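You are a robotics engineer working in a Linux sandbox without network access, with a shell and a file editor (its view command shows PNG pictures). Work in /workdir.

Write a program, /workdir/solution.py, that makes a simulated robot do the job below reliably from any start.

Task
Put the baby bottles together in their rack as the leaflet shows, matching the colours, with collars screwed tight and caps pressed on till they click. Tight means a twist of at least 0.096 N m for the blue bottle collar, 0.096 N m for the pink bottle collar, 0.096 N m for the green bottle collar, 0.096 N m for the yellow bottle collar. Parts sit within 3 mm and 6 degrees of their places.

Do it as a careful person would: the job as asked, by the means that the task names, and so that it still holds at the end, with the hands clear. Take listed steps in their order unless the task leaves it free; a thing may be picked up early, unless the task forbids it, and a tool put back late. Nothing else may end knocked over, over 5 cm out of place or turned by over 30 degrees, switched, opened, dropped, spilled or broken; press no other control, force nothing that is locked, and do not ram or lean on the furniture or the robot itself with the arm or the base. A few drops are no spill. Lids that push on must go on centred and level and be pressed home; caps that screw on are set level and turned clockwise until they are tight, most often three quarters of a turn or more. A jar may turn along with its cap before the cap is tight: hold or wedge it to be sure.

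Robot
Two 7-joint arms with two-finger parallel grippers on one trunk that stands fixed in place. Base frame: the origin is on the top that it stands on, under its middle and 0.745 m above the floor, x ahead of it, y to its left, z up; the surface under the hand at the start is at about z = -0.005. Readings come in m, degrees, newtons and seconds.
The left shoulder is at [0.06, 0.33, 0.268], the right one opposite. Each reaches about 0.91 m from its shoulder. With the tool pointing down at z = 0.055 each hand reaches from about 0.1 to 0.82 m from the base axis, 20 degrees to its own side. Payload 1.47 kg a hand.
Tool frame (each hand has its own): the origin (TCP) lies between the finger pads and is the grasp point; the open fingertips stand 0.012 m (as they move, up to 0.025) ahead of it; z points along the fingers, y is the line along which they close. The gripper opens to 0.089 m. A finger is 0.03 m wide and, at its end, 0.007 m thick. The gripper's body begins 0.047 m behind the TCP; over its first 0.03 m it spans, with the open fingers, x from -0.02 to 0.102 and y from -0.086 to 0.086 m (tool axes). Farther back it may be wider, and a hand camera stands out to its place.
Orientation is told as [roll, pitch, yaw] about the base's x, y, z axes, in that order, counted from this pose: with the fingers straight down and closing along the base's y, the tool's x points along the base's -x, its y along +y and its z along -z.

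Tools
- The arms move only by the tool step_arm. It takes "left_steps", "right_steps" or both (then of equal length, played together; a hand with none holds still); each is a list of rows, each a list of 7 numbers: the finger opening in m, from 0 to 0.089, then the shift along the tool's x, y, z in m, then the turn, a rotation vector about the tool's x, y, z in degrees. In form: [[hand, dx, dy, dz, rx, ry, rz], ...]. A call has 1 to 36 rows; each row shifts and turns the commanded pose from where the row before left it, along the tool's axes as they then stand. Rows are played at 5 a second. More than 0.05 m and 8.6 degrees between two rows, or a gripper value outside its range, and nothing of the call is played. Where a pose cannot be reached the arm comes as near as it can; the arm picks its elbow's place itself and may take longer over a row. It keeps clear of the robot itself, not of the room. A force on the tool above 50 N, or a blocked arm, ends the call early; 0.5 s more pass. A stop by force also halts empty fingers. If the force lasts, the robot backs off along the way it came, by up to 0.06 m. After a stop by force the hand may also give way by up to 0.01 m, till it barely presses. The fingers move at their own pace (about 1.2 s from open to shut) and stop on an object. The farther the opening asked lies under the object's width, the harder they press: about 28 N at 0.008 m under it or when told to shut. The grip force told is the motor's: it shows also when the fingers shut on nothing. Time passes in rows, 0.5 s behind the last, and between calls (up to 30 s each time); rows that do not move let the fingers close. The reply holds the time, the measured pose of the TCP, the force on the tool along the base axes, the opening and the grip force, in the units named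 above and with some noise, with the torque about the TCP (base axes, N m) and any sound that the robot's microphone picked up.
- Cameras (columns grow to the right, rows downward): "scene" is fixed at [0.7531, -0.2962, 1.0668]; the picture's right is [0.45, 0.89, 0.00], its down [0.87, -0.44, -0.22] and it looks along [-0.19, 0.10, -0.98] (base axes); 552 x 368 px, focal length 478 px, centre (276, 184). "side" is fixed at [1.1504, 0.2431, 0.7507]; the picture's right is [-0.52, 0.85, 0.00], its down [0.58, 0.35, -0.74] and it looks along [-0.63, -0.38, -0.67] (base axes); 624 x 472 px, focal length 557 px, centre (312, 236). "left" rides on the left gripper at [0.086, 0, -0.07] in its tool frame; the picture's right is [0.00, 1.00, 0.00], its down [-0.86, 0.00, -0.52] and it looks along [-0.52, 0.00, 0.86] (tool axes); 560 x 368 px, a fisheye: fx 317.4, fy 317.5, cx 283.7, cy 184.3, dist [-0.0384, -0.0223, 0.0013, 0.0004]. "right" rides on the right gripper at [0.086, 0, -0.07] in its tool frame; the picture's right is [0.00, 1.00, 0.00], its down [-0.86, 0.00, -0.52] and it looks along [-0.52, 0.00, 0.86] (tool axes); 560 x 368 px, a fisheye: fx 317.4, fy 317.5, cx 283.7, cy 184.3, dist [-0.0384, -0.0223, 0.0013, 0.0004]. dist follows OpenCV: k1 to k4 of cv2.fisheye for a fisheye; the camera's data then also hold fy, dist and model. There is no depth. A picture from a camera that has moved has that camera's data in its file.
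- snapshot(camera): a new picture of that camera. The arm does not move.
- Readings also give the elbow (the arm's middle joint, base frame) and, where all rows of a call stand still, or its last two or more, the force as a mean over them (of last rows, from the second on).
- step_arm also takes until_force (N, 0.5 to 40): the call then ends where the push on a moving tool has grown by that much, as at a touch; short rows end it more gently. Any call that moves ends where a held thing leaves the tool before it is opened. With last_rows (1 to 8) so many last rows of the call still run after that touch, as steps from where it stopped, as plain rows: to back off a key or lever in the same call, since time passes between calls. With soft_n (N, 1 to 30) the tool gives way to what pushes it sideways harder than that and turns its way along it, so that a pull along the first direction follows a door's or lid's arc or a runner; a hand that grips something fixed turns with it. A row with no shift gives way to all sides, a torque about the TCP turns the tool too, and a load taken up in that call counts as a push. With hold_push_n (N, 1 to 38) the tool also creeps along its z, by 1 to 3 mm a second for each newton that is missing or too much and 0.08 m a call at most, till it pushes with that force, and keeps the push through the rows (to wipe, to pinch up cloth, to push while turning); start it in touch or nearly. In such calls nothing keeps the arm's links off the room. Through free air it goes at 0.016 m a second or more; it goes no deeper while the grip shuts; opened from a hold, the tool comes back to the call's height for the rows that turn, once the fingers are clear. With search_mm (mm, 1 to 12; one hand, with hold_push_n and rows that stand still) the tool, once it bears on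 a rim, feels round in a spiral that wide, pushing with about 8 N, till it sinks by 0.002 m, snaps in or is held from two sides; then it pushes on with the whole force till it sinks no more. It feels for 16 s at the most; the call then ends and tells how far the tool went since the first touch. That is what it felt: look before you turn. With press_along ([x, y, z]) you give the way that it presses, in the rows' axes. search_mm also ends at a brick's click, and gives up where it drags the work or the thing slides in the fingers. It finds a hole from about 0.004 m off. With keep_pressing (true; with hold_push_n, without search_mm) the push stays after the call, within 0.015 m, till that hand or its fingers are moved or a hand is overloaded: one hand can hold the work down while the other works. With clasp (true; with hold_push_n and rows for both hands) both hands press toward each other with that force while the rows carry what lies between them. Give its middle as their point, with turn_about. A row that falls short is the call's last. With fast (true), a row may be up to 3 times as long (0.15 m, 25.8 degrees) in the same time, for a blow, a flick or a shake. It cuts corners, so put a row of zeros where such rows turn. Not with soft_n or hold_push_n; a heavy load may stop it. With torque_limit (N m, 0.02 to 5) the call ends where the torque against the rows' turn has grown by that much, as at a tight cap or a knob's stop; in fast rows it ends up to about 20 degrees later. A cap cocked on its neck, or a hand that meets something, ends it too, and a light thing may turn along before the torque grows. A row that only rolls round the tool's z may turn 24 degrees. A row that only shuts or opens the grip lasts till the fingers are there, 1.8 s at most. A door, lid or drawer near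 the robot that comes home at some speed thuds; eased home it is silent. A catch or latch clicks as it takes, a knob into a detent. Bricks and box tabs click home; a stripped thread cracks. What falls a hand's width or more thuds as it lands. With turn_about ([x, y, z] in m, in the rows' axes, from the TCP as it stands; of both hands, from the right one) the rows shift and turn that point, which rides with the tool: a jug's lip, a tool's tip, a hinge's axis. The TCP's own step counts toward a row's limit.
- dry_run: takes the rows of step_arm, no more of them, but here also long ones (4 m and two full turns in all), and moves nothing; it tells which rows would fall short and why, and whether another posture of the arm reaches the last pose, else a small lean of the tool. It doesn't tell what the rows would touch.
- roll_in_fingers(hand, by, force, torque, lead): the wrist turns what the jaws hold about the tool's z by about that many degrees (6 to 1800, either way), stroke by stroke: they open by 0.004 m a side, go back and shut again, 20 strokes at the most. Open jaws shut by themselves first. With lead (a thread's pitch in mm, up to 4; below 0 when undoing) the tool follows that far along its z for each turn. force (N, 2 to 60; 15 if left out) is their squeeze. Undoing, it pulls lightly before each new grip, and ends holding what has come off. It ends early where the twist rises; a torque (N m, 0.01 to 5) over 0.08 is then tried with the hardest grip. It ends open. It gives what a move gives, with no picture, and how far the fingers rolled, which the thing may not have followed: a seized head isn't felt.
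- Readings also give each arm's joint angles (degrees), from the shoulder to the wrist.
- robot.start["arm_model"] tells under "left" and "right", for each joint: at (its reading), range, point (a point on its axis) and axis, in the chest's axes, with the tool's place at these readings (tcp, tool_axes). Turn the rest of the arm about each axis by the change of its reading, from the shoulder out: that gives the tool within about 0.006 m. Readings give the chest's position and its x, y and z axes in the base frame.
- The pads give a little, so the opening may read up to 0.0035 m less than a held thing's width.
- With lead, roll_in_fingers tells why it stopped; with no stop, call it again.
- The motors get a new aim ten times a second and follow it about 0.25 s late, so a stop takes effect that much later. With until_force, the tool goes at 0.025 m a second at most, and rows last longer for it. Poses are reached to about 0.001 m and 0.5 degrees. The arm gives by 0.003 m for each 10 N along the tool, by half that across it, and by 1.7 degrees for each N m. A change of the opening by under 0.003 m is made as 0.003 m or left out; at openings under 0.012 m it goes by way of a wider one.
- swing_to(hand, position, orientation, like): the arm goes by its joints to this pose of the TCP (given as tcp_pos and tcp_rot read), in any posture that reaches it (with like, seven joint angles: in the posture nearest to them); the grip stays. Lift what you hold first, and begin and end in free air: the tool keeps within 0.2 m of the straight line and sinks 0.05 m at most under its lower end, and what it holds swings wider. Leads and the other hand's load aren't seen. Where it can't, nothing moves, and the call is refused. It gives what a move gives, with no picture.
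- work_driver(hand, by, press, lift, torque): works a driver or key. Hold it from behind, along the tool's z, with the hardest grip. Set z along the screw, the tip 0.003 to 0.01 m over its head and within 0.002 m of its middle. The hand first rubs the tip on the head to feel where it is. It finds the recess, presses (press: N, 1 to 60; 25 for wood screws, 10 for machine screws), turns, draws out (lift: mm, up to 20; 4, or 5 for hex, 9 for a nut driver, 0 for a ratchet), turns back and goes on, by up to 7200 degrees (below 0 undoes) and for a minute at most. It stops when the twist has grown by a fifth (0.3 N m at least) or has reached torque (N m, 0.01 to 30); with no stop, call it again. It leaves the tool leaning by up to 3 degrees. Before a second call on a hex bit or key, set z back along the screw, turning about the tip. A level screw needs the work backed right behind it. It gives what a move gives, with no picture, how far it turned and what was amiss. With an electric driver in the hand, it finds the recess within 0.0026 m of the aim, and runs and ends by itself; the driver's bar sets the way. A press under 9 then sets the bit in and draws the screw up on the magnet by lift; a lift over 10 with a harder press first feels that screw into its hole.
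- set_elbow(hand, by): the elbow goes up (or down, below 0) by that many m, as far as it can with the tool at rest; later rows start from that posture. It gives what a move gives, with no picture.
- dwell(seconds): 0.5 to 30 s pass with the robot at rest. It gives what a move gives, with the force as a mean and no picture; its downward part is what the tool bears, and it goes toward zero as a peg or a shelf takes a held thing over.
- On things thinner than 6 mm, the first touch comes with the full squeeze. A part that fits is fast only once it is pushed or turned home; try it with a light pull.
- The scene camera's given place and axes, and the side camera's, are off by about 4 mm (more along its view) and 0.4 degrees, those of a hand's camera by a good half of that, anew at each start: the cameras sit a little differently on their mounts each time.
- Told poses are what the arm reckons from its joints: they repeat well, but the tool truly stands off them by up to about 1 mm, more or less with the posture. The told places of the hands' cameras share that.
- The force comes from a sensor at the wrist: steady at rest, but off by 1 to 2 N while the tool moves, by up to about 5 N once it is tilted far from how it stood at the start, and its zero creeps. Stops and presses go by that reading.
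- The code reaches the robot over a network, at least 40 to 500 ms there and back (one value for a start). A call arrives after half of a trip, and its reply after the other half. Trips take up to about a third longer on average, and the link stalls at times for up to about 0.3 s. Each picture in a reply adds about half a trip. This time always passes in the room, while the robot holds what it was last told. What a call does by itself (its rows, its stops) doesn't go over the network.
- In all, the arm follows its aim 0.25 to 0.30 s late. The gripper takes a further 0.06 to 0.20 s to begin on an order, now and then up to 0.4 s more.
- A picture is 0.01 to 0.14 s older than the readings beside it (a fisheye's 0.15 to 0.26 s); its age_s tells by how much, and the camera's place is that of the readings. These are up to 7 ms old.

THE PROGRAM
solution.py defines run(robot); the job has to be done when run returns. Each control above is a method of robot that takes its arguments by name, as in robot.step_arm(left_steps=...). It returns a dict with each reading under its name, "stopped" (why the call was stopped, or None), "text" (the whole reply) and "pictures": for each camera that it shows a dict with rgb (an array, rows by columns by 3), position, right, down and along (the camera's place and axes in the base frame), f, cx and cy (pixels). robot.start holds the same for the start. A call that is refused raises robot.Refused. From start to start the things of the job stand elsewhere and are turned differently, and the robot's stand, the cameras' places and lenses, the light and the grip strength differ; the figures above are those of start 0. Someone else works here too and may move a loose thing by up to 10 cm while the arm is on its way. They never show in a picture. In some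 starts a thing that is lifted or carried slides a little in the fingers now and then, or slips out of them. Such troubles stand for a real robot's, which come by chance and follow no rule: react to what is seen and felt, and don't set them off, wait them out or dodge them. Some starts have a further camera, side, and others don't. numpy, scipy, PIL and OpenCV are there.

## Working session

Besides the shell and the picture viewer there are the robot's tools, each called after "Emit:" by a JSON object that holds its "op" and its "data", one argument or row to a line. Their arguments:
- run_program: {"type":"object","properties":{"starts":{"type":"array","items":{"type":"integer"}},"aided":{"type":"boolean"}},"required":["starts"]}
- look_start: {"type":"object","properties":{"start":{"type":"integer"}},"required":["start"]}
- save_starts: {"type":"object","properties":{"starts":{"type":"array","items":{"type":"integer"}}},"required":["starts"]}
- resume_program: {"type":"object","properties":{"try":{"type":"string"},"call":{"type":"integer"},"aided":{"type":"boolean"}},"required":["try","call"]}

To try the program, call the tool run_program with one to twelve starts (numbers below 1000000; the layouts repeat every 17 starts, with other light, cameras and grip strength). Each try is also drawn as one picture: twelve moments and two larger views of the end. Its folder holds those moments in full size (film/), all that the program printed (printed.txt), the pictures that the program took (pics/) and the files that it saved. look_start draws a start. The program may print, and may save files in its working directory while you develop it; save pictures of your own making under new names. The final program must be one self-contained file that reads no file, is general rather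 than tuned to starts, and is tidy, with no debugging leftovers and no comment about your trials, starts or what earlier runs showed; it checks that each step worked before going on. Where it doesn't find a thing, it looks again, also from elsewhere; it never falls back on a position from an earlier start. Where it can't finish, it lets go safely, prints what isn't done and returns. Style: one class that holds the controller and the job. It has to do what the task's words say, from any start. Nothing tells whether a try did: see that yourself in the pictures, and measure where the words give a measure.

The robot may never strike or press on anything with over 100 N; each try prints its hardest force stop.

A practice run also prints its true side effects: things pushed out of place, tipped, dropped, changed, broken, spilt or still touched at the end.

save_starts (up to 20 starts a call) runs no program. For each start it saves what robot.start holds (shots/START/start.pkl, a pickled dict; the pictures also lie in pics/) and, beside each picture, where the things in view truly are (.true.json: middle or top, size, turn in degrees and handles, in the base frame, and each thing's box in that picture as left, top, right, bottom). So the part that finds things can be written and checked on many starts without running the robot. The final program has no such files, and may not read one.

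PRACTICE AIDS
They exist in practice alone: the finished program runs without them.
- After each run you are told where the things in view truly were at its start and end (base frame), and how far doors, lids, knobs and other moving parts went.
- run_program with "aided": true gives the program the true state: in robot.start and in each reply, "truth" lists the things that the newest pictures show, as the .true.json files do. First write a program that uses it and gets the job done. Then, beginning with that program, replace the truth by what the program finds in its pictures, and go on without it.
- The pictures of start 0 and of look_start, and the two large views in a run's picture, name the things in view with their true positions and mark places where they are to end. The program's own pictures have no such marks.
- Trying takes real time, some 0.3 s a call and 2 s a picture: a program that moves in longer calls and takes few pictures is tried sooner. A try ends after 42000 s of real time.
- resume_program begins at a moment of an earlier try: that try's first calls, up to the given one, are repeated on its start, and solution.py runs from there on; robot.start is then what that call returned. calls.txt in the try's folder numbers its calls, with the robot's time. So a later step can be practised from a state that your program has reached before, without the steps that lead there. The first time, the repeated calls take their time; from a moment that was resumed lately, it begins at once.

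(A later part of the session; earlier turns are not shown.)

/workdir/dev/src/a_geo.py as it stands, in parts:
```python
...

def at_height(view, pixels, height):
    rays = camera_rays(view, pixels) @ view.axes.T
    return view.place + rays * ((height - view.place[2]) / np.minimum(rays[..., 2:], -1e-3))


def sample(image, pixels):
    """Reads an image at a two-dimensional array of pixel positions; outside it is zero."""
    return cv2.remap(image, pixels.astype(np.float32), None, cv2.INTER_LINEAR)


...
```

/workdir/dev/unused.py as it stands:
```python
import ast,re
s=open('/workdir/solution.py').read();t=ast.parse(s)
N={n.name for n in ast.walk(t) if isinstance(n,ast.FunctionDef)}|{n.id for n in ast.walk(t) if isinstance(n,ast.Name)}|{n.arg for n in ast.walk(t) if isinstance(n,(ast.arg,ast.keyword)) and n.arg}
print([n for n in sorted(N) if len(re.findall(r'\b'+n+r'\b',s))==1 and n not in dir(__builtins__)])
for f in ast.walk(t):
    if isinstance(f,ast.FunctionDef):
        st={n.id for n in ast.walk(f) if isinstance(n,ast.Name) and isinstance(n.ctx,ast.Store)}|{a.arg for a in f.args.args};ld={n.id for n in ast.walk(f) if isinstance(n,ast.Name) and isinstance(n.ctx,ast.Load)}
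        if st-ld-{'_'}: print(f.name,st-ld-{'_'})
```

```bash
cd /workdir && python - <<'E'
import re
p='dev/src/a_geo.py'
s=open(p).read()
a=s.index('def at_height'); b=s.index('def sample(')
open(p,'w').write(s[:a]+s[b:])
E
python dev/unused.py; cat dev/src/b_vision.py
```

```text
['__init__', 'at_height', 'borderMode', 'indexing', 'initial', 'like', 'search_mm', 'seconds', 'torque_limit']


TINT, LIGHT, PLAIN = range(3)  # What marks an edge: the part's colour ends, it gets darker, or any change.
GLOSS = 0.002  # So far inside a part's outline, reflections may still wash out its colour.


def circle(count):
    angles = np.arange(count) * 2 * np.pi / count
    return np.stack([np.cos(angles), np.sin(angles), 0 * angles], axis=-1)


def edge_set(points, tangents, outward, role):
    """Rows of point, tangent, outward direction and role."""
    return np.concatenate([*np.broadcast_arrays(points, tangents, outward), np.full((len(points), 1), role)], axis=1)


def ring_edges(radius, height, outward, role, keep=True):
    radial = circle(48)[keep & (np.arange(48) % int(0.01 / radius + 1) == 0)]
    return edge_set(radial * radius + Z * height, np.cross(Z, radial), radial * outward[0] + Z * outward[1], role)


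def line_edges(start, end, outward, role, spacing):
    count = max(1, int(np.linalg.norm(end - start) / spacing))
    return edge_set(start + (np.arange(count)[:, None] + 0.5) / count * (end - start), unit(end - start), outward, role)


def inside(kind, points, margin=0.0):
    radii, heights = PROFILES[kind].T
    within = (points[..., 2] > -margin) & (points[..., 2] < heights[-1] + margin)
    return within & (np.hypot(points[..., 0], points[..., 1]) < np.interp(points[..., 2], heights, radii) + margin)


def silhouette(kind, eye):
    """The visible outline of a part as seen from a point, both in the part's own frame."""
    profile = PROFILES[kind]
    steps = np.diff(profile, axis=0)
    normals = np.vstack([(0, -1), unit(steps[:, ::-1] * (1, -1)), (0, 1)])
    anchors = np.vstack([profile[0], profile])
    levels = np.sum(normals * anchors, axis=1) - normals[:, 1] * eye[2]
    facing = normals[:, :1] * (circle(48) @ eye) > levels[:, None]
    sets = [ring_edges(*corner, normals[i] + normals[i + 1], TINT, facing[i] != facing[i + 1])
            for i, corner in enumerate(profile)]
    for corner, step, normal, level in zip(profile, steps, normals[1:], levels[1:]):
        reach = normal[0] * np.hypot(*eye[:2])
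        if abs(level) < reach:
            for angle in np.arctan2(eye[1], eye[0]) + np.arccos(level / reach) * np.array([1, -1]):
                plane = np.array([(np.cos(angle), np.sin(angle), 0), Z])
                sets.append(line_edges(corner @ plane, (corner + step) @ plane, normal @ plane, TINT, 0.003))
    edges = np.concatenate(sets)
    trail = unit(eye - edges[:, :3])[:, None] * np.arange(0.002, 0.05, 0.0015)[:, None]
    edges[inside(kind, edges[:, None, :3] - trail, -0.0002).any(axis=1), 9] = PLAIN
    return edges[~inside(kind, edges[:, None, :3] + trail, -0.0002).any(axis=1)]


def hole_offset(colour):
    return Y * HOLE_PITCH * (COLOURS.index(colour) - 1.5)


def model_edges(kind, eye):
    """The edges that a thing should show to an eye, in the thing's own frame."""
    if kind == "rack":
        (near, far), (_, end) = RACK_OUTLINE
        sets = [ring_edges(HOLE_RADIUS, 0, (-1, 0), LIGHT) + np.r_[hole_offset(c), np.zeros(7)] for c in COLOURS]
        for side, x in ((-1, near), (1, far)):
            sets.append(line_edges(X * x - Y * 0.14, X * x + Y * 0.14, X * side, LIGHT, 0.008))
            sets.append(line_edges(Y * side * end - X * 0.024, Y * side * end + X * 0.03, Y * side, LIGHT, 0.004))
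        return np.concatenate(sets)
    sets = [silhouette(kind, eye)]
    radius, top = PROFILES[kind][-1]
    if kind == "collar" and eye[2] > top:
        sets.append(ring_edges(COLLAR_BORE, top, (-1, 0), PLAIN))
    if kind in ("collar", "cap") and eye[2] < -0.2 * np.linalg.norm(eye):
        sets.append(ring_edges(SKIRT_BORE, 0, (-1, 0), LIGHT))
    if kind == "bottle":
        sets[0][:, 9] = PLAIN
        body = PROFILES[kind][:, 0].max()
        front = circle(48) @ eye > body + 0.08 * np.linalg.norm(eye)
        sets += [ring_edges(body, BAND[0], (0, -1), TINT, front), ring_edges(body, BAND[1], (0, 1), TINT, front)]
        if eye[2] > top + 0.2 * np.linalg.norm(eye):
            sets += [ring_edges(radius, top, (1, 0), LIGHT), ring_edges(NECK_BORE, top, (-1, 0), LIGHT)]
    return np.concatenate(sets)


def middle(thing):
    return to_base(thing, Z * PROFILES[thing.kind][-1, 1] / 2) if thing.kind in PROFILES else thing.place


def distance(thing, other):
    return np.linalg.norm(middle(thing) - middle(other))


def hidden_by(things, eye, points):
    """Which points lie behind one of these parts, as seen from the eye."""
    hidden = np.zeros(len(points), bool)
    rays = unit(eye - points)
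    for thing in things:
        nearest = np.sum((middle(thing) - points) * rays, axis=1)
        close = np.linalg.norm(points + rays * nearest[:, None] - middle(thing), axis=1) < 0.06
        if close.any():
            depths = np.maximum(nearest[close, None] + np.arange(-0.055, 0.056, 0.005), 0.004)
            trail = points[close, None] + rays[close, None] * depths[..., None]
            hidden[close] |= inside(thing.kind, to_local(thing, trail), 0.001).any(axis=1)
    return hidden


def match_edges(thing, view, reach, others):
    """Looks across each of the thing's edges, up to `reach` pixels away, for that edge in the picture."""
    edges = model_edges(thing.kind, to_local(thing, view.place))
    squash = getattr(thing, "squash", np.eye(3))
    points = to_base(thing, edges[:, :3] @ squash)
    pixels = project(view, points)
    usable = sample(view.free, pixels[None])[0] > 0.99
    others = [other for other in others if other is not thing and other.kind in PROFILES]
    usable[usable] = ~hidden_by(others, view.place, points[usable])
    if usable.sum() < 8:
        return None
    edges, points, pixels = edges[usable], points[usable], pixels[usable]
    tangents, roles = edges[:, 3:6] @ squash @ thing.axes.T, edges[:, 9]
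    across = unit((project(view, points + 1e-4 * tangents) - pixels)[:, ::-1] * (1, -1))
    outward = project(view, points + 1e-4 * edges[:, 6:9] @ thing.axes.T) - pixels
    across *= np.where(np.sum(outward * across, axis=1) < 0, -1, 1)[:, None]
    offsets = np.arange(-2 * reach - 4, 2 * reach + 5) / 2
    lines = pixels[:, None] + offsets[:, None] * across[:, None]
    rgb = cv2.remap(view.rgb, lines.astype(np.float32), None, cv2.INTER_CUBIC, borderMode=cv2.BORDER_REPLICATE)
    change = rgb[:, 2:-6] - rgb[:, 6:-2]
    darkening = np.maximum(change @ (1.0, 0.5, 0.2), 0)
    strength = np.where(roles[:, None] == LIGHT, darkening, np.linalg.norm(change, axis=2))
    ending = np.ones_like(strength)
    if (tinted := roles == TINT).any():
        gloss = across * GLOSS * view.focal[0] / np.linalg.norm(middle(thing) - view.place)
        outer, inner = (sample(tint(view, thing.colour), line[tinted]) for line in (lines, lines - gloss[:, None]))
        ending[tinted] = np.clip(np.maximum(outer, inner)[:, :-8] - outer[:, 8:], 0, 1)
    free = sample(view.free, lines)
    offsets = offsets[4:-4]
    response = strength * np.clip(3 * ending, 0.05, 1) * free[:, 2:-6] * free[:, 6:-2]
    best = 1 + np.argmax((np.sqrt(response) * np.exp(-0.5 * (offsets / reach) ** 2))[:, 1:-1], axis=1)
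    before, peak, after = (response[np.arange(len(best)), best + step] for step in (-1, 0, 1))
    found = offsets[best] + np.clip(0.25 * (after - before) / np.maximum(2 * peak - before - after, 1e-3), -0.5, 0.5)
    rays = camera_rays(view, pixels + found[:, None] * across) @ view.axes.T
    trust = np.clip(peak / 12 - 0.2, 0, 1) * np.where(roles == PLAIN, min(0.5, 1.5 / reach), 1)
    return Record(points=points, planes=unit(np.cross(rays, tangents)), trust=trust, roles=roles, found=found,
                  ending=ending[:, 2 * reach], view=view)


def solve_edges(jacobian, misses, trust, spread, moved, scale):
    """One robust least-squares step; `spread` holds each parameter near the value that it had at first."""
    step = np.zeros(len(spread))
    for width in (2 * scale, scale, scale):
        weights = trust / (1 + ((misses + jacobian @ step) / width) ** 2)
        normal = jacobian.T @ (weights[:, None] * jacobian) + np.diag(spread ** -2.0)
        step = -np.linalg.solve(normal, jacobian.T @ (weights * misses) + moved / spread ** 2)
    return step


def edge_equations(match, pivot):
    """Each edge's miss in pixels, and how it changes with the thing's pose and with the camera's mounting."""
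    view = match.view
    sight = match.points - view.place
    planes = match.planes * view.focal[0] / np.linalg.norm(sight, axis=1, keepdims=True)
    pose = np.hstack([planes, np.radians(np.cross(match.points - pivot, planes))])
    mounting = -np.hstack([planes @ view.axes, np.radians(np.cross(sight, planes)) @ view.axes])
    return np.sum(sight * planes, axis=1), pose, mounting, match.trust


def fit(thing, views, spread, reaches=(8, 5, 3, 2, 2), others=(), axes=np.eye(3), mounting=None, riders=()):
    """Moves a thing's model until its edges lie on those in the views, and scores the result from 0 to 1.

    `spread` tells how far it may shift (m) along and turn (degrees) about these `axes`. `others` may hide it,
    `riders` move with it. A `mounting` error that is given is fitted too, in place.
    """
    thing, riders = changed(thing, score=0.0), [relative(thing, rider) for rider in riders]
    spread = np.maximum(np.r_[spread, np.repeat([0.003, 0.3], 3) * (mounting is not None)], 1e-7)
    moved = np.zeros(12)
    for reach in reaches:
        pieces = [thing] + [absolute(thing, rider) for rider in riders]
        matches = [match for view in views for piece in pieces
                   if (match := match_edges(piece, view, reach, [*others, *pieces]))]
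        if not matches:
            return thing
        pivot = middle(thing)
        misses, pose, camera, trust = map(np.concatenate, zip(*(edge_equations(m, pivot) for m in matches)))
        jacobian = np.hstack([pose[:, :3] @ axes, pose[:, 3:] @ axes, camera])
        step = solve_edges(jacobian, misses, trust, spread, moved, reach / 3)
        moved += step
        rotation = turn(axes @ step[3:6])
        thing.place = pivot + axes @ step[:3] + rotation @ (thing.place - pivot)
        thing.axes = rotation @ thing.axes
        if mounting is not None:
            mounting += step[6:]
            for view in views:
                mount(view, mounting)
    thing.score = likeness(matches)
    return thing


def likeness(matches):
    """The share of a model's edges that the pictures bear out."""
    roles, found, trust, ending = (np.concatenate([getattr(match, name) for match in matches])
                                   for name in ("roles", "found", "trust", "ending"))
    weights = np.choose(roles.astype(int), (1.0, 0.5, 0.25))
    borne = np.exp(-(found / 1.3) ** 4) * np.clip(3 * trust, 0, 1) * np.clip(2.5 * ending, 0, 1)
    return float(np.sum(weights * borne) / (weights.sum() + 5))


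def seen_from_above(views, maps, xs, ys, height, frame=BASE):
    """The mean of these per-view maps over a level grid."""
    points = to_base(frame, grid(xs, ys, [height])).reshape(len(xs), len(ys), 3)
    total, count = 0, 0
    for view, image in zip(views, maps):
        values = sample(np.dstack([image * view.free, view.free]), project(view, points))
        total, count = total + values[..., 0], count + values[..., 1]
    return total / (count + 0.05)


def contrast(image, shape, around):
    """By how much an image's mean under one mask exceeds that under another, with the masks centred on each pixel."""
    return cv2.filter2D(image, -1, np.float32(shape / shape.sum() - around / around.sum()))


def find_rack(views, height):
    """Finds the rack roughly, as a bar of its size that has more red light than the teal mat on all four sides."""
    xs, ys, span = np.arange(0.2, 0.9, 0.003), np.arange(-0.6, 0.6, 0.003), np.arange(-60, 61) * 0.003
    reds = [np.log(view.rgb + 10) @ np.float32([3, -1, -1]) for view in views]
    level = seen_from_above(views, [red - np.median(red) for red in reds], xs, ys, height)
    limits, best = np.array(RACK_OUTLINE), []
    for yaw in range(-60, 61, 2):
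        local = grid(span, span) @ turn(Z * yaw)[:2, :2]
        gaps = np.hstack([limits[:, 0] - local, local - limits[:, 1]]).T.reshape(4, len(span), -1)
        scores = 1
        for gap in np.where(gaps == gaps.max(axis=0), gaps, 1):
            rim, border = (gap < 0) & (gap > -0.012), (gap > 0) & (gap < 0.015)
            scores = scores * np.clip(contrast(level, rim, border), 0.02, 1)
        row, column = np.unravel_index(scores.argmax(), scores.shape)
        best.append((scores.max(), xs[row], ys[column], yaw))
    _, x, y, yaw = max(best)
    return Record(kind="rack", place=np.array([x, y, height]), axes=turn(Z * yaw))
```

```bash
cd /workdir && cat dev/src/c_find.py dev/src/d_arm.py
```

```text
# After white balance: the hues over which a colour fades in and out, and the saturations over which it fades in.
HUES = {"pink": ((-62, -48, -8, 6), (0.10, 0.24)), "green": ((82, 98, 148, 164), (0.13, 0.28)),
        "blue": ((198, 207, 228, 242), (0.16, 0.36)), "yellow": ((36, 41, 62, 76), (0.26, 0.50)),
        "tan": ((28, 34, 48, 62), (0.12, 0.44)), "teal": ((155, 168, 200, 210), (0.05, 0.2))}


def tint(view, colour):
    """How much each pixel has this colour, from 0 to 1."""
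    if colour not in view.tints:
        hue, saturation, value = cv2.split(cv2.cvtColor(view.rgb / view.white, cv2.COLOR_RGB2HSV))
        hues, saturations = HUES[colour]
        view.tints[colour] = np.float32(np.interp((hue + 90) % 360 - 90, hues, (0, 1, 1, 0))
                                        * np.interp(saturation * value / (value + 6), saturations, (0, 1)))
    return view.tints[colour]


def white_of(rack, views):
    """The camera's colour cast, read from the rack's white top."""
    points = to_base(rack, grid((-0.028, 0, 0.03), (-HOLE_PITCH, 0, HOLE_PITCH), [0]))[None]
    colours = np.concatenate([sample(v.rgb * v.free[..., None], project(v, points))[0] for v in views])
    colours = colours[colours.min(axis=1) > 60]
    colours = colours[colours.max(axis=1) <= max(245, np.percentile(colours.max(axis=1), 20))]
    return np.median(colours / colours.mean(axis=1, keepdims=True), axis=0)


def surface(thing):
    """Points spread over a part's outside."""
    radii, heights = PROFILES[thing.kind].T
    levels = np.union1d(heights, np.arange(0, heights[-1], 0.008))
    rings = np.interp(levels, heights, radii)[:, None, None] * circle(24) + levels[:, None, None] * Z
    return to_base(thing, rings.reshape(-1, 3))


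def colour_spots(views, maps, area, height, radii, count):
    """The places at this height where the views' maps of a colour best agree on a ring or disc."""
    cell = 0.004
    xs, ys = (np.arange(*span, cell) for span in area)
    level = seen_from_above(views, maps, xs, ys, height)
    radius = np.linalg.norm(grid(*[np.arange(-12, 13) * cell] * 2), axis=1).reshape(25, 25)
    shape, around = (radius >= radii[0]) & (radius <= radii[1]), np.abs(radius - radii[1] - 0.012) < 0.005
    scores = contrast(level, shape, around).ravel()
    places, spots = grid(xs, ys, [height]), []
    while len(spots) < count and scores.max() > 0.02:
        spots.append(places[scores.argmax()])
        scores[np.linalg.norm(places - spots[-1], axis=1) < 0.025] = 0
    return spots


# Where each part shows most of its colour: the height over its foot, and the inner and outer radius there.
COLOURED = {"bottle": (0.063, 0.021, 0.028), "teat": (0.010, 0, 0.016), "collar": (0.013, 0.014, 0.024),
            "cap": (0.021, 0, 0.021)}
# Scores at which a thing is surely or likely found, and under which it is gone from where it was.
SURE, LIKELY = 0.7, 0.45
GONE = {"rack": 0.33, "bottle": 0.26, "teat": 0.18, "collar": 0.25, "cap": 0.15}
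# How believable a find is, by the gap between it and the mat or the table.
RESTING = (-0.02, -0.006, 0.003, 0.008, 0.03, 0.04), (0.3, 1, 1, 0.75, 0.75, 0)
SLIDING = (0.005, 0.005, 0, 0, 0, 0)


def likeliest(things):
    return max(things, key=lambda thing: thing.score)


def nearest_views(views, spot):
    showing = [view for view in views if sample(view.free, project(view, spot)[None, None]) > 0.5]
    return sorted(showing, key=lambda view: np.linalg.norm(view.place - spot))[:6]


def refit(guess, views, others):
    """Fits a part from a rough guess, in the nearest views that show it."""
    part = changed(guess, views=nearest_views(views, middle(guess)))
    near = [other for other in others if np.linalg.norm(other.place - middle(guess)) < 0.2]
    part = fit(part, part.views, (0.01, 0.01, 0.004, 10, 10, 10), (12, 8, 5, 3), near)
    if part.score > 0.15:
        part = fit(part, part.views, (0.01, 0.01, 0.004, 10, 10, 10), (5, 3, 2, 2), near)
    return part


def search(seat, views, mat, leaflet, loose, placed, guesses):
    """The best match for the part that belongs on this seat, wherever and however it lies."""
    kind, colour, perch = seat.kind, seat.colour, seat.place[2] - mat.place[2] + 0.005
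    height, *radii = COLOURED[kind]
    rivals = loose + [other for other in placed if other.kind == kind]
    known = [surface(other) for other in rivals]
    maps = [tint(v, colour) * uncovered(v, known, 2) * (0.3 + 0.7 * uncovered(v, [leaflet], 0)) for v in views]
    table, rack = mat.place[:2, None] + (((-0.36, 0.4), (-0.52, 0.52)), ((-0.09, 0.09), (-0.19, 0.19)))
    leaning, fallen = list(turn(circle(6) * 35) @ Z), [*circle(10), -Z]

    def trial(place, axis):
        part = refit(Record(kind=kind, colour=colour, place=place, axes=axes_along(axis)), views, loose + placed)
        gap = floor_gap(part, mat)
        perched = over_rack(part, mat) and min(abs(gap - RACK_HEIGHT / 2), abs(gap - perch)) < 0.02
        apart = all(distance(part, other) > 0.024 for other in (rivals if perched else loose + placed))
        return changed(part, score=part.score * max(np.interp(gap, *RESTING), perched) * apart)

    def batches():
        for guess in guesses:
            yield [trial(guess.place, guess.axes[:, 2])]
        for area, level, shape, axes in ((table, height - 0.003, radii, [Z]),
                                         (table, 0.036 if kind == "bottle" else 0.016, (0, 0.012), fallen),
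                                         (table, height * 0.9, (0, 0.014), leaning),
                                         (rack, RACK_HEIGHT + height, radii, [Z]),
                                         (rack, perch + height, (0, 0.014), [Z] + leaning + fallen)):
            for spot in colour_spots(views, maps, area, mat.place[2] + level, shape, min(16, 60 // len(axes))):
                spot = spot - Z * 0.014 * (kind == "bottle" and axes is fallen)
                yield [trial(spot - height * axis, axis) for axis in axes]

    best = Record(score=0)
    for batch in batches():
        part = likeliest(batch)
        if part.score > max(best.score, 0.3):
            spot = to_base(part, Z * height)
            axes = [*leaning @ part.axes.T, *fallen, Z] if part.score < 0.82 else []
            best = likeliest([part] + [trial(spot - height * axis, axis) for axis in axes])
        if best.score > SURE:
            break
    return best


# The leaflet's coloured discs and caps: how far each lies across the sheet from its middle, and up the sheet.
LEAFLET_MARKS = {"blue": ((0.074, 0.069), (-0.073, 0.109)), "pink": ((0.108, 0.069), (-0.042, 0.102)),
                 "green": ((0.142, 0.069), (-0.011, 0.095)), "yellow": ((0.176, 0.069), (0.021, 0.087))}
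SHEET_AXES = np.array([Y, turn(Y * -28) @ Z])


def find_leaflet(views, rack):
    """Points spread over the leaflet, which leans behind the rack and is found by its coloured marks."""
    table = rack.place[2] - RACK_HEIGHT - MAT_THICKNESS
    places = to_base(rack, grid(np.arange(-0.28, -0.05, 0.003), np.arange(-0.15, 0.15, 0.003), [table - rack.place[2]]))
    turns = rack.axes @ turn(np.outer(np.arange(-20, 21), Z))
    scores = 0
    for colour, marks in LEAFLET_MARKS.items():
        maps = [np.dstack([cv2.GaussianBlur(tint(v, colour), (0, 0), 3) * v.free, v.free]) for v in views]
        for mark in marks @ SHEET_AXES:
            seen = sum(sample(image, project(v, places[:, None] + turns @ mark)) for v, image in zip(views, maps))
            scores = scores + seen[..., 0] / (seen[..., 1] + 0.3)
    place, yaw = np.unravel_index(scores.argmax(), scores.shape)
    sheet = grid(np.linspace(-0.214, 0.214, 37), np.linspace(0, 0.305, 31)) @ SHEET_AXES
    return to_base(Record(place=places[place], axes=turns[yaw]), sheet)


def find_mat(views, rack):
    """The mat, which lies square under the rack, with its limits along the rack's x and y."""
    mat = Record(place=rack.place - Z * RACK_HEIGHT, axes=rack.axes)
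    spans = np.arange(-0.25, 0.35, 0.002), np.arange(-0.55, 0.55, 0.002)
    teal = seen_from_above(views, [tint(view, "teal") for view in views], *spans, 0, mat) > 0.5
    shares = teal.sum(axis=1), teal.sum(axis=0)
    mat.limits = np.array([span[share > share.max() / 3][[0, -1]] for span, share in zip(spans, shares)])
    return mat


def floor_height(mat, points, margin=0.0):
    """The height of the mat, taken as wider by the margin, or else of the table under these points."""
    local = to_local(mat, points)[..., :2]
    beside = np.maximum(mat.limits[:, 0] - local, local - mat.limits[:, 1]).max(axis=-1) > margin
    return mat.place[2] - MAT_THICKNESS * beside


def floor_gap(part, mat):
    points = surface(part)
    return np.min(points[:, 2] - floor_height(mat, points, -0.004))


def over_rack(part, mat):
    return (np.abs(to_local(mat, middle(part))[:2]) < np.max(RACK_OUTLINE, axis=1)).all()


def settle(part, views, mat, others):
    """Rests a part on the mat or the table: upright, if the views bear that out as well as its fitted tilt."""
    if over_rack(part, mat):
        return part
    for _ in range(2):
        gap = floor_gap(part, mat)
        if abs(gap) > 0.007:
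            return part
        part = fit(shifted(part, -Z * gap), views, (0.005, 0.005, 0, 3, 3, 3), (4, 2, 2), others)
    if angle_between(part.axes[:, 2], Z) > 35:
        return part
    foot = np.append(middle(part)[:2], floor_height(mat, middle(part)))
    upright = fit(changed(part, place=foot, axes=np.eye(3)), views, SLIDING, (4, 2, 2), others)
    levels = floor_height(mat, part.place + circle(16) * (PROFILES[part.kind][:, 0].max() + 0.004))
    leans_off_mat = unit((levels.mean() - levels) @ circle(16)) @ part.axes[:, 2] > 0.13
    return upright if upright.score > (0.97 if leans_off_mat else 0.75) * part.score else part


def arm_pose(arm, angles):
    """The tool's poses and the joints' points and axes, for rows of joint angles."""
    axes, shift, joints, hinges = np.tile(np.eye(3), (len(angles), 1, 1)), arm.chest, [], []
    for point, axis, change in zip(arm.point, unit(arm.axis), (angles - arm.at).T):
        joints.append(shift + axes @ point)
        hinges.append(axes @ axis)
        axes = axes @ turn(np.outer(change, axis))
        shift = joints[-1] - axes @ point
    return Record(place=shift + axes @ arm.tcp, axes=axes @ arm.tool_axes.T,
                  joints=np.stack(joints, axis=1), hinges=np.stack(hinges, axis=1))


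# Joint angles between which the arm works well, with its elbow up and clear of its limits.
EASY_ANGLES = np.array([(-120, 120), (-60, 95), (-100, 1), (38, 174), (-125, 125), (-70, 150), (-165, 165)])


def joint_angles(arm, poses):
    """The joint angles for rows of tool poses, and which of the poses they reach.

    The third joint turns only by what the shoulder may not.
    """
    offsets = poses.place - arm.shoulder
    angles = np.tile([0.0, 10, 0, 100, 0, 70, 0], (len(offsets), 1))
    angles[:, 0] = -arm.side * np.degrees(np.arctan2(offsets[:, 1], offsets[:, 0]))
    for _ in range(25):
        heading = angles[:, 0] + angles[:, 2]
        angles[:, 0], angles[:, 2] = np.maximum(heading, arm.least_turn), np.minimum(heading - arm.least_turn, 0)
        now = arm_pose(arm, angles)
        miss = np.hstack([poses.place - now.place, 0.3 * (poses.axes - now.axes)[:, :, 2]])
        jacobian = np.dstack([np.cross(now.hinges, now.place[:, None] - now.joints),
                              0.3 * np.cross(now.hinges, now.axes[:, None, :, 2])])
        jacobian[heading < arm.least_turn, 0] = jacobian[heading >= arm.least_turn, 2] = jacobian[:, 6] = 0
        normal = jacobian @ jacobian.swapaxes(1, 2) + 1e-4 * np.eye(7)
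        step = np.linalg.solve(normal, jacobian @ miss[..., None])[..., 0]
        angles += np.degrees(step) / np.maximum(np.abs(step).max(axis=1, keepdims=True) / 0.3, 1)
    angles[:, 6] = np.sum(turn_vector(poses.axes @ now.axes.swapaxes(1, 2)) * now.hinges[:, 6], axis=1)
    easy = ((angles > EASY_ANGLES[:, 0]) & (angles < EASY_ANGLES[:, 1])).all(axis=1)
    own_side = np.minimum(arm.side * now.place[:, 1], arm.side * now.joints[:, 5, 1]) > -0.22
    return angles, easy & own_side & (np.linalg.norm(miss, axis=1) < 0.001)


def arm_balls(arm, poses):
    """Balls that cover the arm's links: their middles for each pose, and their radii."""
    shoulder, upper, elbow, wrist = poses.joints[:, [1, 2, 3, 5]].swapaxes(0, 1)
    inward, along = -arm.side * poses.hinges[:, 1], unit(upper - shoulder)
    middles = [shoulder + length * along + (0.08 - 0.3 * length) * inward for length in np.linspace(0, 0.125, 6)]
    middles += [(elbow + wrist) / 2, (elbow + 3 * wrist) / 4, wrist]
    return np.stack(middles, axis=1), np.array([0.06] * 6 + [0.085, 0.075, 0.085])


def least_turn(arm, leaflet):
    """How far the shoulder may turn outward before it sweeps into the leaflet."""
    tight = [t for t in range(-90, 41) if link_room(arm, np.array([(t, 20, 0, 0, 0, 0, 0)]), leaflet) < 0.014]
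    return max(tight, default=-90)


# The palm, the wrist, the box at the palm's back, the camera's stalk and the camera, each with a margin.
HAND_BLOCKS = [((-0.041, 0.041), (-0.058, 0.058), (-0.150, -0.066)),
               ((-0.048, 0.048), (-0.048, 0.048), (-0.290, -0.150)),
               ((-0.064, -0.03), (-0.025, 0.025), (-0.128, -0.078)),
               ((0.03, 0.09), (-0.012, 0.012), (-0.108, -0.072)),
               ((0.066, 0.117), (-0.020, 0.020), (-0.106, -0.057))]


def hand_blocks(opening):
    links = ((-0.02, 0.02), (-opening / 2 - 0.042, opening / 2 + 0.042), (-0.09, -0.047))
    return np.array([*finger_blocks(opening), links, *HAND_BLOCKS])


COLUMN_RADIUS = 0.065
AMPLE = 0.018  # Room in m beyond which more makes no difference.


def block_room(poses, blocks, points):
    """How near these points come to blocks that ride on the tool through rows of poses."""
    low, high = blocks[..., 0], blocks[..., 1]
    local = (points - poses.place[:, None]) @ poses.axes
    local = local[((local > low.min(axis=0) - AMPLE) & (local < high.max(axis=0) + AMPLE)).all(axis=-1), None]
    return np.linalg.norm(local - np.clip(local, low, high), axis=-1).min(initial=AMPLE)


def floor_room(poses, blocks, mat):
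    """How far the blocks stay above the mat and the table, for each of the poses."""
    corners = poses.place[:, None] + np.vstack([grid(*block) for block in blocks]) @ poses.axes.swapaxes(1, 2)
    return (corners[..., 2] - floor_height(mat, corners, 0.003)).min(axis=1)


def link_room(arm, angles, points):
    """How near the arm's links come to those of the points that are not on its own column."""
    middles, radii = arm_balls(arm, arm_pose(arm, angles))
    points = points[np.linalg.norm((points - arm.shoulder)[:, :2], axis=1) > COLUMN_RADIUS + 0.001]
    return (cdist(middles.reshape(-1, 3), points).min(axis=1).reshape(-1, len(radii)) - radii).min()


# The ways to hold each part: the pads' place over its foot and its distance from the pads' edges, the part's width
# there, the opening that grips it, and whether it can be put in its place when held so.
GRIPS = {"bottle": [Record(height=0.062, inset=0.011, width=0.050, squeeze=0.040, fits=True),
                    Record(height=0.030, inset=0.011, width=0.050, squeeze=0.040, fits=False)],
         "teat": [Record(height=0.0140, inset=0.005, width=0.026, squeeze=0.015, fits=True),
                  Record(height=0.0055, inset=0.005, width=0.036, squeeze=0.026, fits=False)],
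         "collar": [Record(height=0.0085, inset=0.005, width=0.047, squeeze=0.035, fits=True)],
         "cap": [Record(height=0.018, inset=0.008, width=0.046, squeeze=0.038, fits=True)]}
MOST_SLANT = 63  # How far the tool may point away from straight down, in degrees.
SLACK = 0.022  # By so much the fingers open wider than the part.
# A part that is let go with less tilt than this comes to stand on its foot.
RIGHTING = {"bottle": 3, "teat": 30, "collar": 45, "cap": 25}


def grasps(part, grip, mat, skew):
    """Tool poses that take a part by its sides, their lean from its axis, and how awkward each is.

    With a skew, the closing fingers are to turn the part on the spot by so many degrees.
    """
    spins, leans, corners = grid(np.arange(0, 360, 15), np.arange(-180, 180, 7.5), (0, -1, 1)).T
    axis = turn(Z * skew) @ part.axes[:, 2]
    part = changed(part, place=to_base(part, Z * grip.height) - axis * grip.height, axes=axes_along(axis))
    axes = axes_along(axis) @ tool_axes(spins + np.degrees(np.arctan2(axis[1], axis[0])), leans)
    pads = np.outer(corners * (0.015 - grip.inset), X) + Z * (fingertip(grip.width) - grip.inset)
    poses = Record(place=to_base(part, Z * grip.height) - np.einsum("nij,nj->ni", axes, pads), axes=axes)
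    fingers = finger_blocks(grip.width) + finger_blocks(grip.width + SLACK)
    lifts = np.maximum(0.0015 - floor_room(poses, fingers, mat), 0)
    poses = shifted(poses, np.outer(lifts, Z))
    slants = angle_between(axes[:, :, 2], -Z)
    costs = (np.abs(leans) + 1.5 * np.maximum(slants - 45, 0) + 30 * np.abs(axes[:, 2, 1])
             + 4 * np.abs(corners) + 5000 * lifts)
    usable = (slants < MOST_SLANT - 1) & (lifts < 0.003)
    blocks, own = hand_blocks(grip.width + 0.003), surface(part)
    usable[usable] = [block_room(select(poses, [i]), blocks, own) > 0.001 for i in np.flatnonzero(usable)]
    return select(poses, usable), np.abs(leans[usable]), costs[usable]


def holding(held, target, axes):
    """The tool's pose, near these axes, that stands the held part upright with its foot on the target."""
    axes = axes_along(axes @ held.axes[:, 2]).T @ axes
    return Record(place=target - axes @ held.place, axes=axes)


def in_fingers(part, grip):
    """A part's pose in the tool frame once the closing fingers have centred it and squared it to their pads."""
    axes = axes_along(unit(part.axes[:, 2] * (1, 0, 1)))
    pads = to_base(part, Z * grip.height) * (1, 0, 1)
    return changed(part, place=pads - axes[:, 2] * grip.height, axes=axes, grip=grip)


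def let_go(part, mat):
    """How a part comes to rest when it is let go on the mat."""
    if angle_between(part.axes[:, 2], Z) > RIGHTING[part.kind] + 5:
        return part
    return changed(part, place=np.append(part.place[:2], mat.place[2]), axes=np.eye(3))
```

```bash
cd /workdir && sed -n 1,340p dev/src/e_job.py
```

```text
STEPS = [(kind, colour) for kind in PROFILES for colour in COLOURS]
# Heights of the parts' feet over the foot of their bottle: where they are set down, and where they end.
SET_DOWN = {"bottle": 0.0, "teat": 0.0945, "collar": 0.095, "cap": 0.103}
HOME = {"bottle": 0.0, "teat": 0.0945, "collar": 0.089, "cap": 0.102}
# How far a part that was set down may seem to lean, and the hand that sets it down, in degrees.
MOST_TILT = {"bottle": 6, "teat": 9, "collar": 8, "cap": 16}
MOST_LEAN = 31
RING_GRIP = 0.0368  # The TCP's height over a collar's foot when the fingertips rest on the step under its upper ring.
TIGHT = 0.16  # N m; a margin over the 0.096 that is asked for.
TRIES = 6
STILL = np.zeros(6)

# Places for the left camera, mirrored for the right one: x and y from the rack, z, and the tool's yaw and pitch.
OVERVIEWS = (((0, 0.3, 0.42, 180, 10), (0.14, 0.3, 0.4, 180, 31), (0.14, 0.1, 0.4, 180, 31), (0, 0.1, 0.42, 180, 10)),
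             ((-0.15, 0.4, 0.36, 250, 10), (0.2, 0.36, 0.3, 190, 31), (0.04, 0.2, 0.3, 180, 15),
              (0.2, 0.18, 0.3, 170, 31), (0.15, 0.02, 0.3, 150, 31), (-0.07, 0.06, 0.33, 180, 5)))
RACK_VIEWS = ((0, 0.2, 0.25, 260, -10), (0.1, 0.03, 0.26, 180, 0), (0, -0.14, 0.26, 80, 0))


class BottleAssembly:
    """Drives one arm at a time through the job. A step that goes wrong raises RuntimeError and is tried anew."""

    def __init__(self, robot):
        self.robot = robot
        self.troubles = RuntimeError, robot.Refused
        self.readings = robot.start
        self.arms = {}
        chest = np.array(robot.start["chest position"])
        for hand, side in SIDES.items():
            model = {name: np.array(value) for name, value in robot.start["arm_model"][hand].items()}
            self.arms[hand] = Record(**model, side=side, chest=chest, shoulder=chest + model["point"][0], least_turn=25,
                                     mounting=np.zeros(6), white=np.ones(3, np.float32))
        self.hand = "left"
        self.opening = OPEN
        self.held = None
        self.clicked = self.disturbed = False
        self.unloaded = 0.0
        self.rack = self.mat = None
        self.leaflet = np.empty((0, 3))
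        self.loose = []
        self.placed, self.done = set(), set()
        self.mishaps = Counter()
        self.random = np.random.default_rng(0)

    # The job

    def run(self):
        try:
            self.prepare()
            while step := self.next_step():
                self.attempt(*step)
            self.park()
        except self.troubles as mishap:
            print(f"Stopped: {mishap}.")
        undone = [f"{kind} for the {colour} place" for kind, colour in STEPS if (kind, colour) not in self.done]
        print("Not done: " + ", ".join(undone) + "." if undone else "All four bottles are put together.")

    def next_step(self):
        """The leaflet's first open step; one that keeps failing waits for the others, which may make room for it."""
        due = {colour: (kind, colour) for kind, colour in reversed(STEPS) if (kind, colour) not in self.done}
        steps = [step for step in STEPS if step in due.values() and self.mishaps[step] < TRIES]
        return min(steps, key=lambda step: self.mishaps[step] >= TRIES - 2, default=None)

    def attempt(self, kind, colour):
        """One try at a step. After a mishap all is looked at anew, also the teats that no collar holds yet."""
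        try:
            if self.disturbed:
                self.survey()
            self.assemble(kind, colour)
            self.done.add((kind, colour))
            self.disturbed = False
        except self.troubles as mishap:
            print(f"The {kind} for the {colour} place: {mishap}.")
            self.mishaps[kind, colour] += 1
            self.done -= {("teat", other) for other in COLOURS if ("collar", other) not in self.placed}
            self.disturbed = True
            self.free_hand(self.seat(kind, colour))

    def assemble(self, kind, colour):
        self.clicked = False
        if (kind, colour) not in self.placed:
            self.bring(kind, colour)
        part = self.examine(kind, colour)
        if kind == "collar":
            self.screw(part, self.seat(kind, colour))
        elif kind == "cap":
            self.press(part)

    def bring(self, kind, colour):
        """Takes a part to its place, by way of the mat if it has to be gripped anew."""
        seat = self.seat(kind, colour)
        for _ in range(7):
            plan = self.choose(seat, self.mishaps[kind, colour])
            if not self.pick(plan):
                continue
            if plan.direct and (way := self.plan_seating(kind, colour)):
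                return self.put_in(kind, colour, way)
            self.put_aside(seat)
            self.survey()
        raise RuntimeError("found no grip that fits its place")

    def free_hand(self, seat):
        """Leaves the hand empty and above everything; what cannot be put aside is set down where it is."""
        for patient in (True, True, True, False, False):
            try:
                if not self.held:
                    self.grip(min(max(self.opening, self.reading("width") + 0.012), OPEN))
                    self.withdraw()
                elif patient:
                    self.withdraw()
                    self.put_aside(seat)
                else:
                    self.move(shifted(self.tool, Z * (self.mat.place - self.tool.place)), until_force=4)
                    self.release(SLACK)
                return
            except self.troubles as mishap:
                print(f"Freeing the hand: {mishap}.")

    # Picking and placing

    def pick(self, plan):
        """Takes a part and lifts it, unless it turns out not to lie as the plan has it; tells which."""
        self.use(plan.hand)
        self.grip(plan.grip.width + SLACK)
        self.travel(plan.hover)
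        part, views, others = plan.part, [], self.parts(plan.part)
        for gap in (0.06, 0.0, 0.0):
            views.append(self.look())
            part = self.follow(part, views, others)
            shift = to_base(part, Z * plan.grip.height) - to_base(plan.part, Z * plan.grip.height)
            if np.linalg.norm(shift) > 0.006 or angle_between(part.axes[:, 2], plan.part.axes[:, 2]) > 9:
                vars(plan.part).update(vars(part), views=views + part.views)
                self.move(changed(self.tool, place=plan.hover.place))
                return False
            if np.linalg.norm(plan.pose.place + shift - self.tool.place) > 0.002:
                self.approach(shifted(plan.pose, shift + plan.up * gap))
        self.grip(plan.grip.squeeze)
        self.loose = [other for other in self.loose if other is not plan.part]
        self.held = in_fingers(relative(self.tool, part), plan.grip)
        self.move(shifted(self.tool, plan.up * 0.02), 0.007)
        self.move(changed(self.tool, place=plan.hover.place))
        return True

    def put_in(self, kind, colour, way):
        self.travel(way.hover)
        entry = HOLE_DEPTH + 0.008 if kind == "bottle" else 0.013
        for _ in range(3):
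            self.approach(shifted(self.take_aim(kind, colour), Z * 0.065))
            pose = self.take_aim(kind, colour)
            self.move(shifted(pose, Z * 0.05))
            if not self.move(shifted(pose, Z * entry), until_force=5):
                self.touch(shifted(pose, -Z * 0.004))
            if self.tool.place[2] - pose.place[2] > 0.003:
                self.play([STILL] * 3, hold_push_n=5, search_mm=3, press_along=(-self.tool.axes[2]).tolist())
                self.ease()
            if self.tool.place[2] - pose.place[2] < 0.004:
                self.placed.add((kind, colour))
                return self.release(0.012)
            self.move(shifted(self.tool, Z * 0.08))
        raise RuntimeError("it does not go into its place")

    def take_aim(self, kind, colour):
        """Sees how the part sits in the fingers and where its place is, and gives the tool's pose to set it down."""
        view = self.look()
        self.see_held(view)
        if angle_between(self.held.axes[:, 2], self.tool.axes[2]) > 20:
            raise RuntimeError("it turned in the fingers")
        return holding(self.held, self.see_place(colour, [view]) + Z * SET_DOWN[kind], self.tool.axes)

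    def put_aside(self, seat):
        """Sets the held part on a free spot of the mat, as near upright as the grip allows."""
        self.see_held(self.look())
        way = self.plan_aside(seat)
        self.travel(way.hover)
        if not self.move(shifted(way.pose, Z * 0.02), until_force=6):
            self.touch(shifted(way.pose, -Z * 0.005))
        self.loose.append(let_go(absolute(self.tool, self.held), self.mat))
        self.release(SLACK)

    def release(self, slack):
        width, self.held = self.held.grip.width, None
        self.grip(width + slack)
        self.move(shifted(self.tool, Z * 0.03), 0.01)
        self.withdraw()

    # Screwing and pressing

    def screw(self, collar, seat):
        """Runs the collar down by its upper ring and tightens it; one that binds too high is backed off first."""
        for _ in range(10):
            height = collar.place[2]
            binds = self.twist(collar, 288, 24, 8) > 0.04 or collar.place[2] > height - 0.001
            if binds and self.tighten(collar):
                if collar.place[2] < seat.place[2] + 0.0025:
                    self.grip(0.056)
                    return self.withdraw()
                self.twist(collar, -288, -12, 18)
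        raise RuntimeError("the collar does not come tight")

    def tighten(self, collar):
        """Tells whether the collar takes the full torque; where the bottle turns along, it is pressed down harder."""
        for force in (23, 30, 38):
            torque = self.twist(collar, 60, 3, force)
            if not 0.06 < torque < 0.85 * TIGHT:
                return torque > 0.06
        return False

    def grip_ring(self, collar, wound):
        """Grips the collar's upper ring, with the wrist wound back from its middle by so many degrees."""
        self.grip(0.054)
        back = self.reading("joint angles")[6] * self.arm.side - wound
        self.play(np.tile(np.r_[0, 0, -0.004, 0, 0, back] / 14, (14, 1)))
        upright = axes_along(-self.tool.axes[:, 2]).T @ self.tool.axes
        for height in RING_GRIP + np.array([0, 0.003, -0.003]):
            self.approach(Record(place=collar.place + Z * (height + 0.004), axes=upright))
            self.approach(Record(place=collar.place + Z * height, axes=upright))
            self.grip(0.03)
            if abs(self.reading("width") - 0.040) < 0.003:
                return
            self.grip(0.054)
        raise RuntimeError("the fingers miss the collar's ring")

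    def twist(self, collar, degrees, pace, force):
        """Turns the collar by one stroke under a push, notes how it sinks, and gives the torque that it took."""
        self.grip_ring(collar, degrees / 2)
        self.push(5, force)
        zero = self.reading("torque")[2]
        stopped = self.play([np.r_[STILL[:5], pace]] * int(degrees / pace), hold_push_n=force, torque_limit=TIGHT)
        torque = TIGHT if stopped and "torque" in self.readings["stopped"] else self.reading("torque")[2] - zero
        self.ease()
        collar.place = np.append(collar.place[:2], self.tool.place[2] - RING_GRIP)
        return torque

    def press(self, cap):
        """Presses on the cap's top with shut fingers until it clicks."""
        top = changed(self.tool, place=middle(cap) + Z * (0.021 + fingertip(0)))
        self.move(shifted(top, Z * 0.02))
        self.grip(0)
        self.move(shifted(top, Z * 0.008))
        if not self.touch(shifted(top, -Z * 0.006)):
            raise RuntimeError("the fingers do not meet the cap")
        for force in (24, 31, 38):
            self.push(8, force)
            if self.clicked:
                break
        self.ease()
        self.withdraw()
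        if not self.clicked:
            raise RuntimeError("the cap does not click")

    # Looking

    def prepare(self):
        """Finds the rack, the leaflet and the mat, measures how the cameras are mounted, and finds the parts."""
        for self.hand in SIDES:
            self.move(shifted(self.tool, Z * max(0.34 - self.tool.place[2], 0)))
        self.use("left")
        views = []
        for x, y in ((0.46, 0.05), (0.5, -0.12), (0.5, 0.22), (0.62, 0.05)):
            self.travel(Record(place=np.array([x - 0.04, y, 0.33]), axes=tool_axes(180, 28)))
            views.append(self.look())
            rack = fit(find_rack(views, 0.03), views, (0.02, 0.02, 0.02, 0, 0, 5), (10, 6, 4, 2, 2))
            if rack.score > LIKELY and len(views) > 1:
                break
        else:
            raise RuntimeError("the rack is not to be seen")
        self.rack, self.arm.white[:] = rack, white_of(rack, views)
        self.see_surroundings(views)
        views, racks = [], []
        for hand, arm in self.arms.items():
            own = self.look_from(hand, RACK_VIEWS[::-1] + OVERVIEWS[0][::-1])
            racks.append(fit(rack, own, (0.02, 0.02, 0.02, 0, 0, 5), (14, 10, 7, 5, 3, 2, 2, 2), mounting=arm.mounting))
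            arm.white[:] = white_of(racks[-1], own)
            for view in own:
                mask_fingers(view, 2)
            views += own
        self.rack = changed(racks[0], place=np.mean([rack.place for rack in racks], axis=0))
        self.see_surroundings(views)
        self.survey(views)

    def see_surroundings(self, views):
        self.mat, self.leaflet = find_mat(views, self.rack), find_leaflet(views, self.rack)
        for arm in self.arms.values():
            arm.least_turn = least_turn(arm, self.leaflet)

    def survey(self, views=()):
        """Finds the rack and all loose parts anew, looking from further places if one is missing."""
        for places in OVERVIEWS:
            if places is not OVERVIEWS[0] or not views:
                views = [*views, self.look()]
                for hand in sorted(SIDES, key=lambda hand: hand != self.hand):
                    views = [*views, *self.look_from(hand, places)]
            guesses = (self.rack, (4, 3, 2, 2)), (find_rack(views, self.rack.place[2]), (12, 8, 5, 3, 2, 2))
            placed = self.seated(COLOURS)
            self.rack = likeliest(fit(guess, views, (0.01, 0.01, 0, 0, 0, 3), reaches, self.loose, riders=placed)
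                                  for guess, reaches in guesses)
            if self.find_parts(views):
                return

    def find_parts(self, views):
        """Lists the loose parts, the surest first so that none is taken for another, and tells if all are there."""
        earlier, self.loose = self.loose, []
        placed, seats = self.parts(), [self.seat(*step) for step in STEPS if step not in self.placed]
        seats.sort(key=lambda seat: ("cap", "collar", "bottle", "teat").index(seat.kind))
        for least in (SURE, LIKELY):
            for seat in seats:
                guesses = [part for part in earlier if (part.kind, part.colour) == (seat.kind, seat.colour)]
                part = search(seat, views, self.mat, self.leaflet, self.loose, placed, guesses)
                seat.score = part.score
                if part.score > least:
                    self.loose.append(settle(part, views, self.mat, self.parts()))
            seats = sorted((seat for seat in seats if seat.score <= least), key=lambda seat: -seat.score)
        return not seats

    def look_from(self, hand, places):
        """Takes a picture from as near to each of these places as the arm can safely get."""
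        self.use(hand)
        self.grip(OPEN)
        side, views = self.arm.side, []
        changes = grid((0, -0.05, 0.05, 0.1), (0, -0.06, 0.06, 0.12, 0.2), (0, 0.05), (0, -25, 25), (0, -15, 15))
        for place in places:
            x, y, z, yaws, pitches = (place + changes).T
            axes = self.rack.axes @ tool_axes(side * yaws, pitches)
            cameras = to_base(self.rack, np.stack([x, side * y, z - RACK_HEIGHT], axis=1))
            costs = np.abs(changes) @ (300, 300, 300, 0.6, 1)
            poses = Record(place=cameras - axes @ CAMERA_IN_TOOL, axes=axes)
            if way := self.plan(hand, poses, costs, hand_blocks(OPEN)):
                self.travel(way.pose)
                views.append(self.look())
        return views

    def look(self):
        self.call("dwell", seconds=0.5)
        self.unloaded = self.reading("contact_force")[2]
        picture = self.robot.snapshot(camera=self.hand)["pictures"][self.hand]
        view = make_view(picture, self.hand, self.tool, self.reading("width"))
        view.white = self.arm.white
        if self.arm.mounting.any():
```

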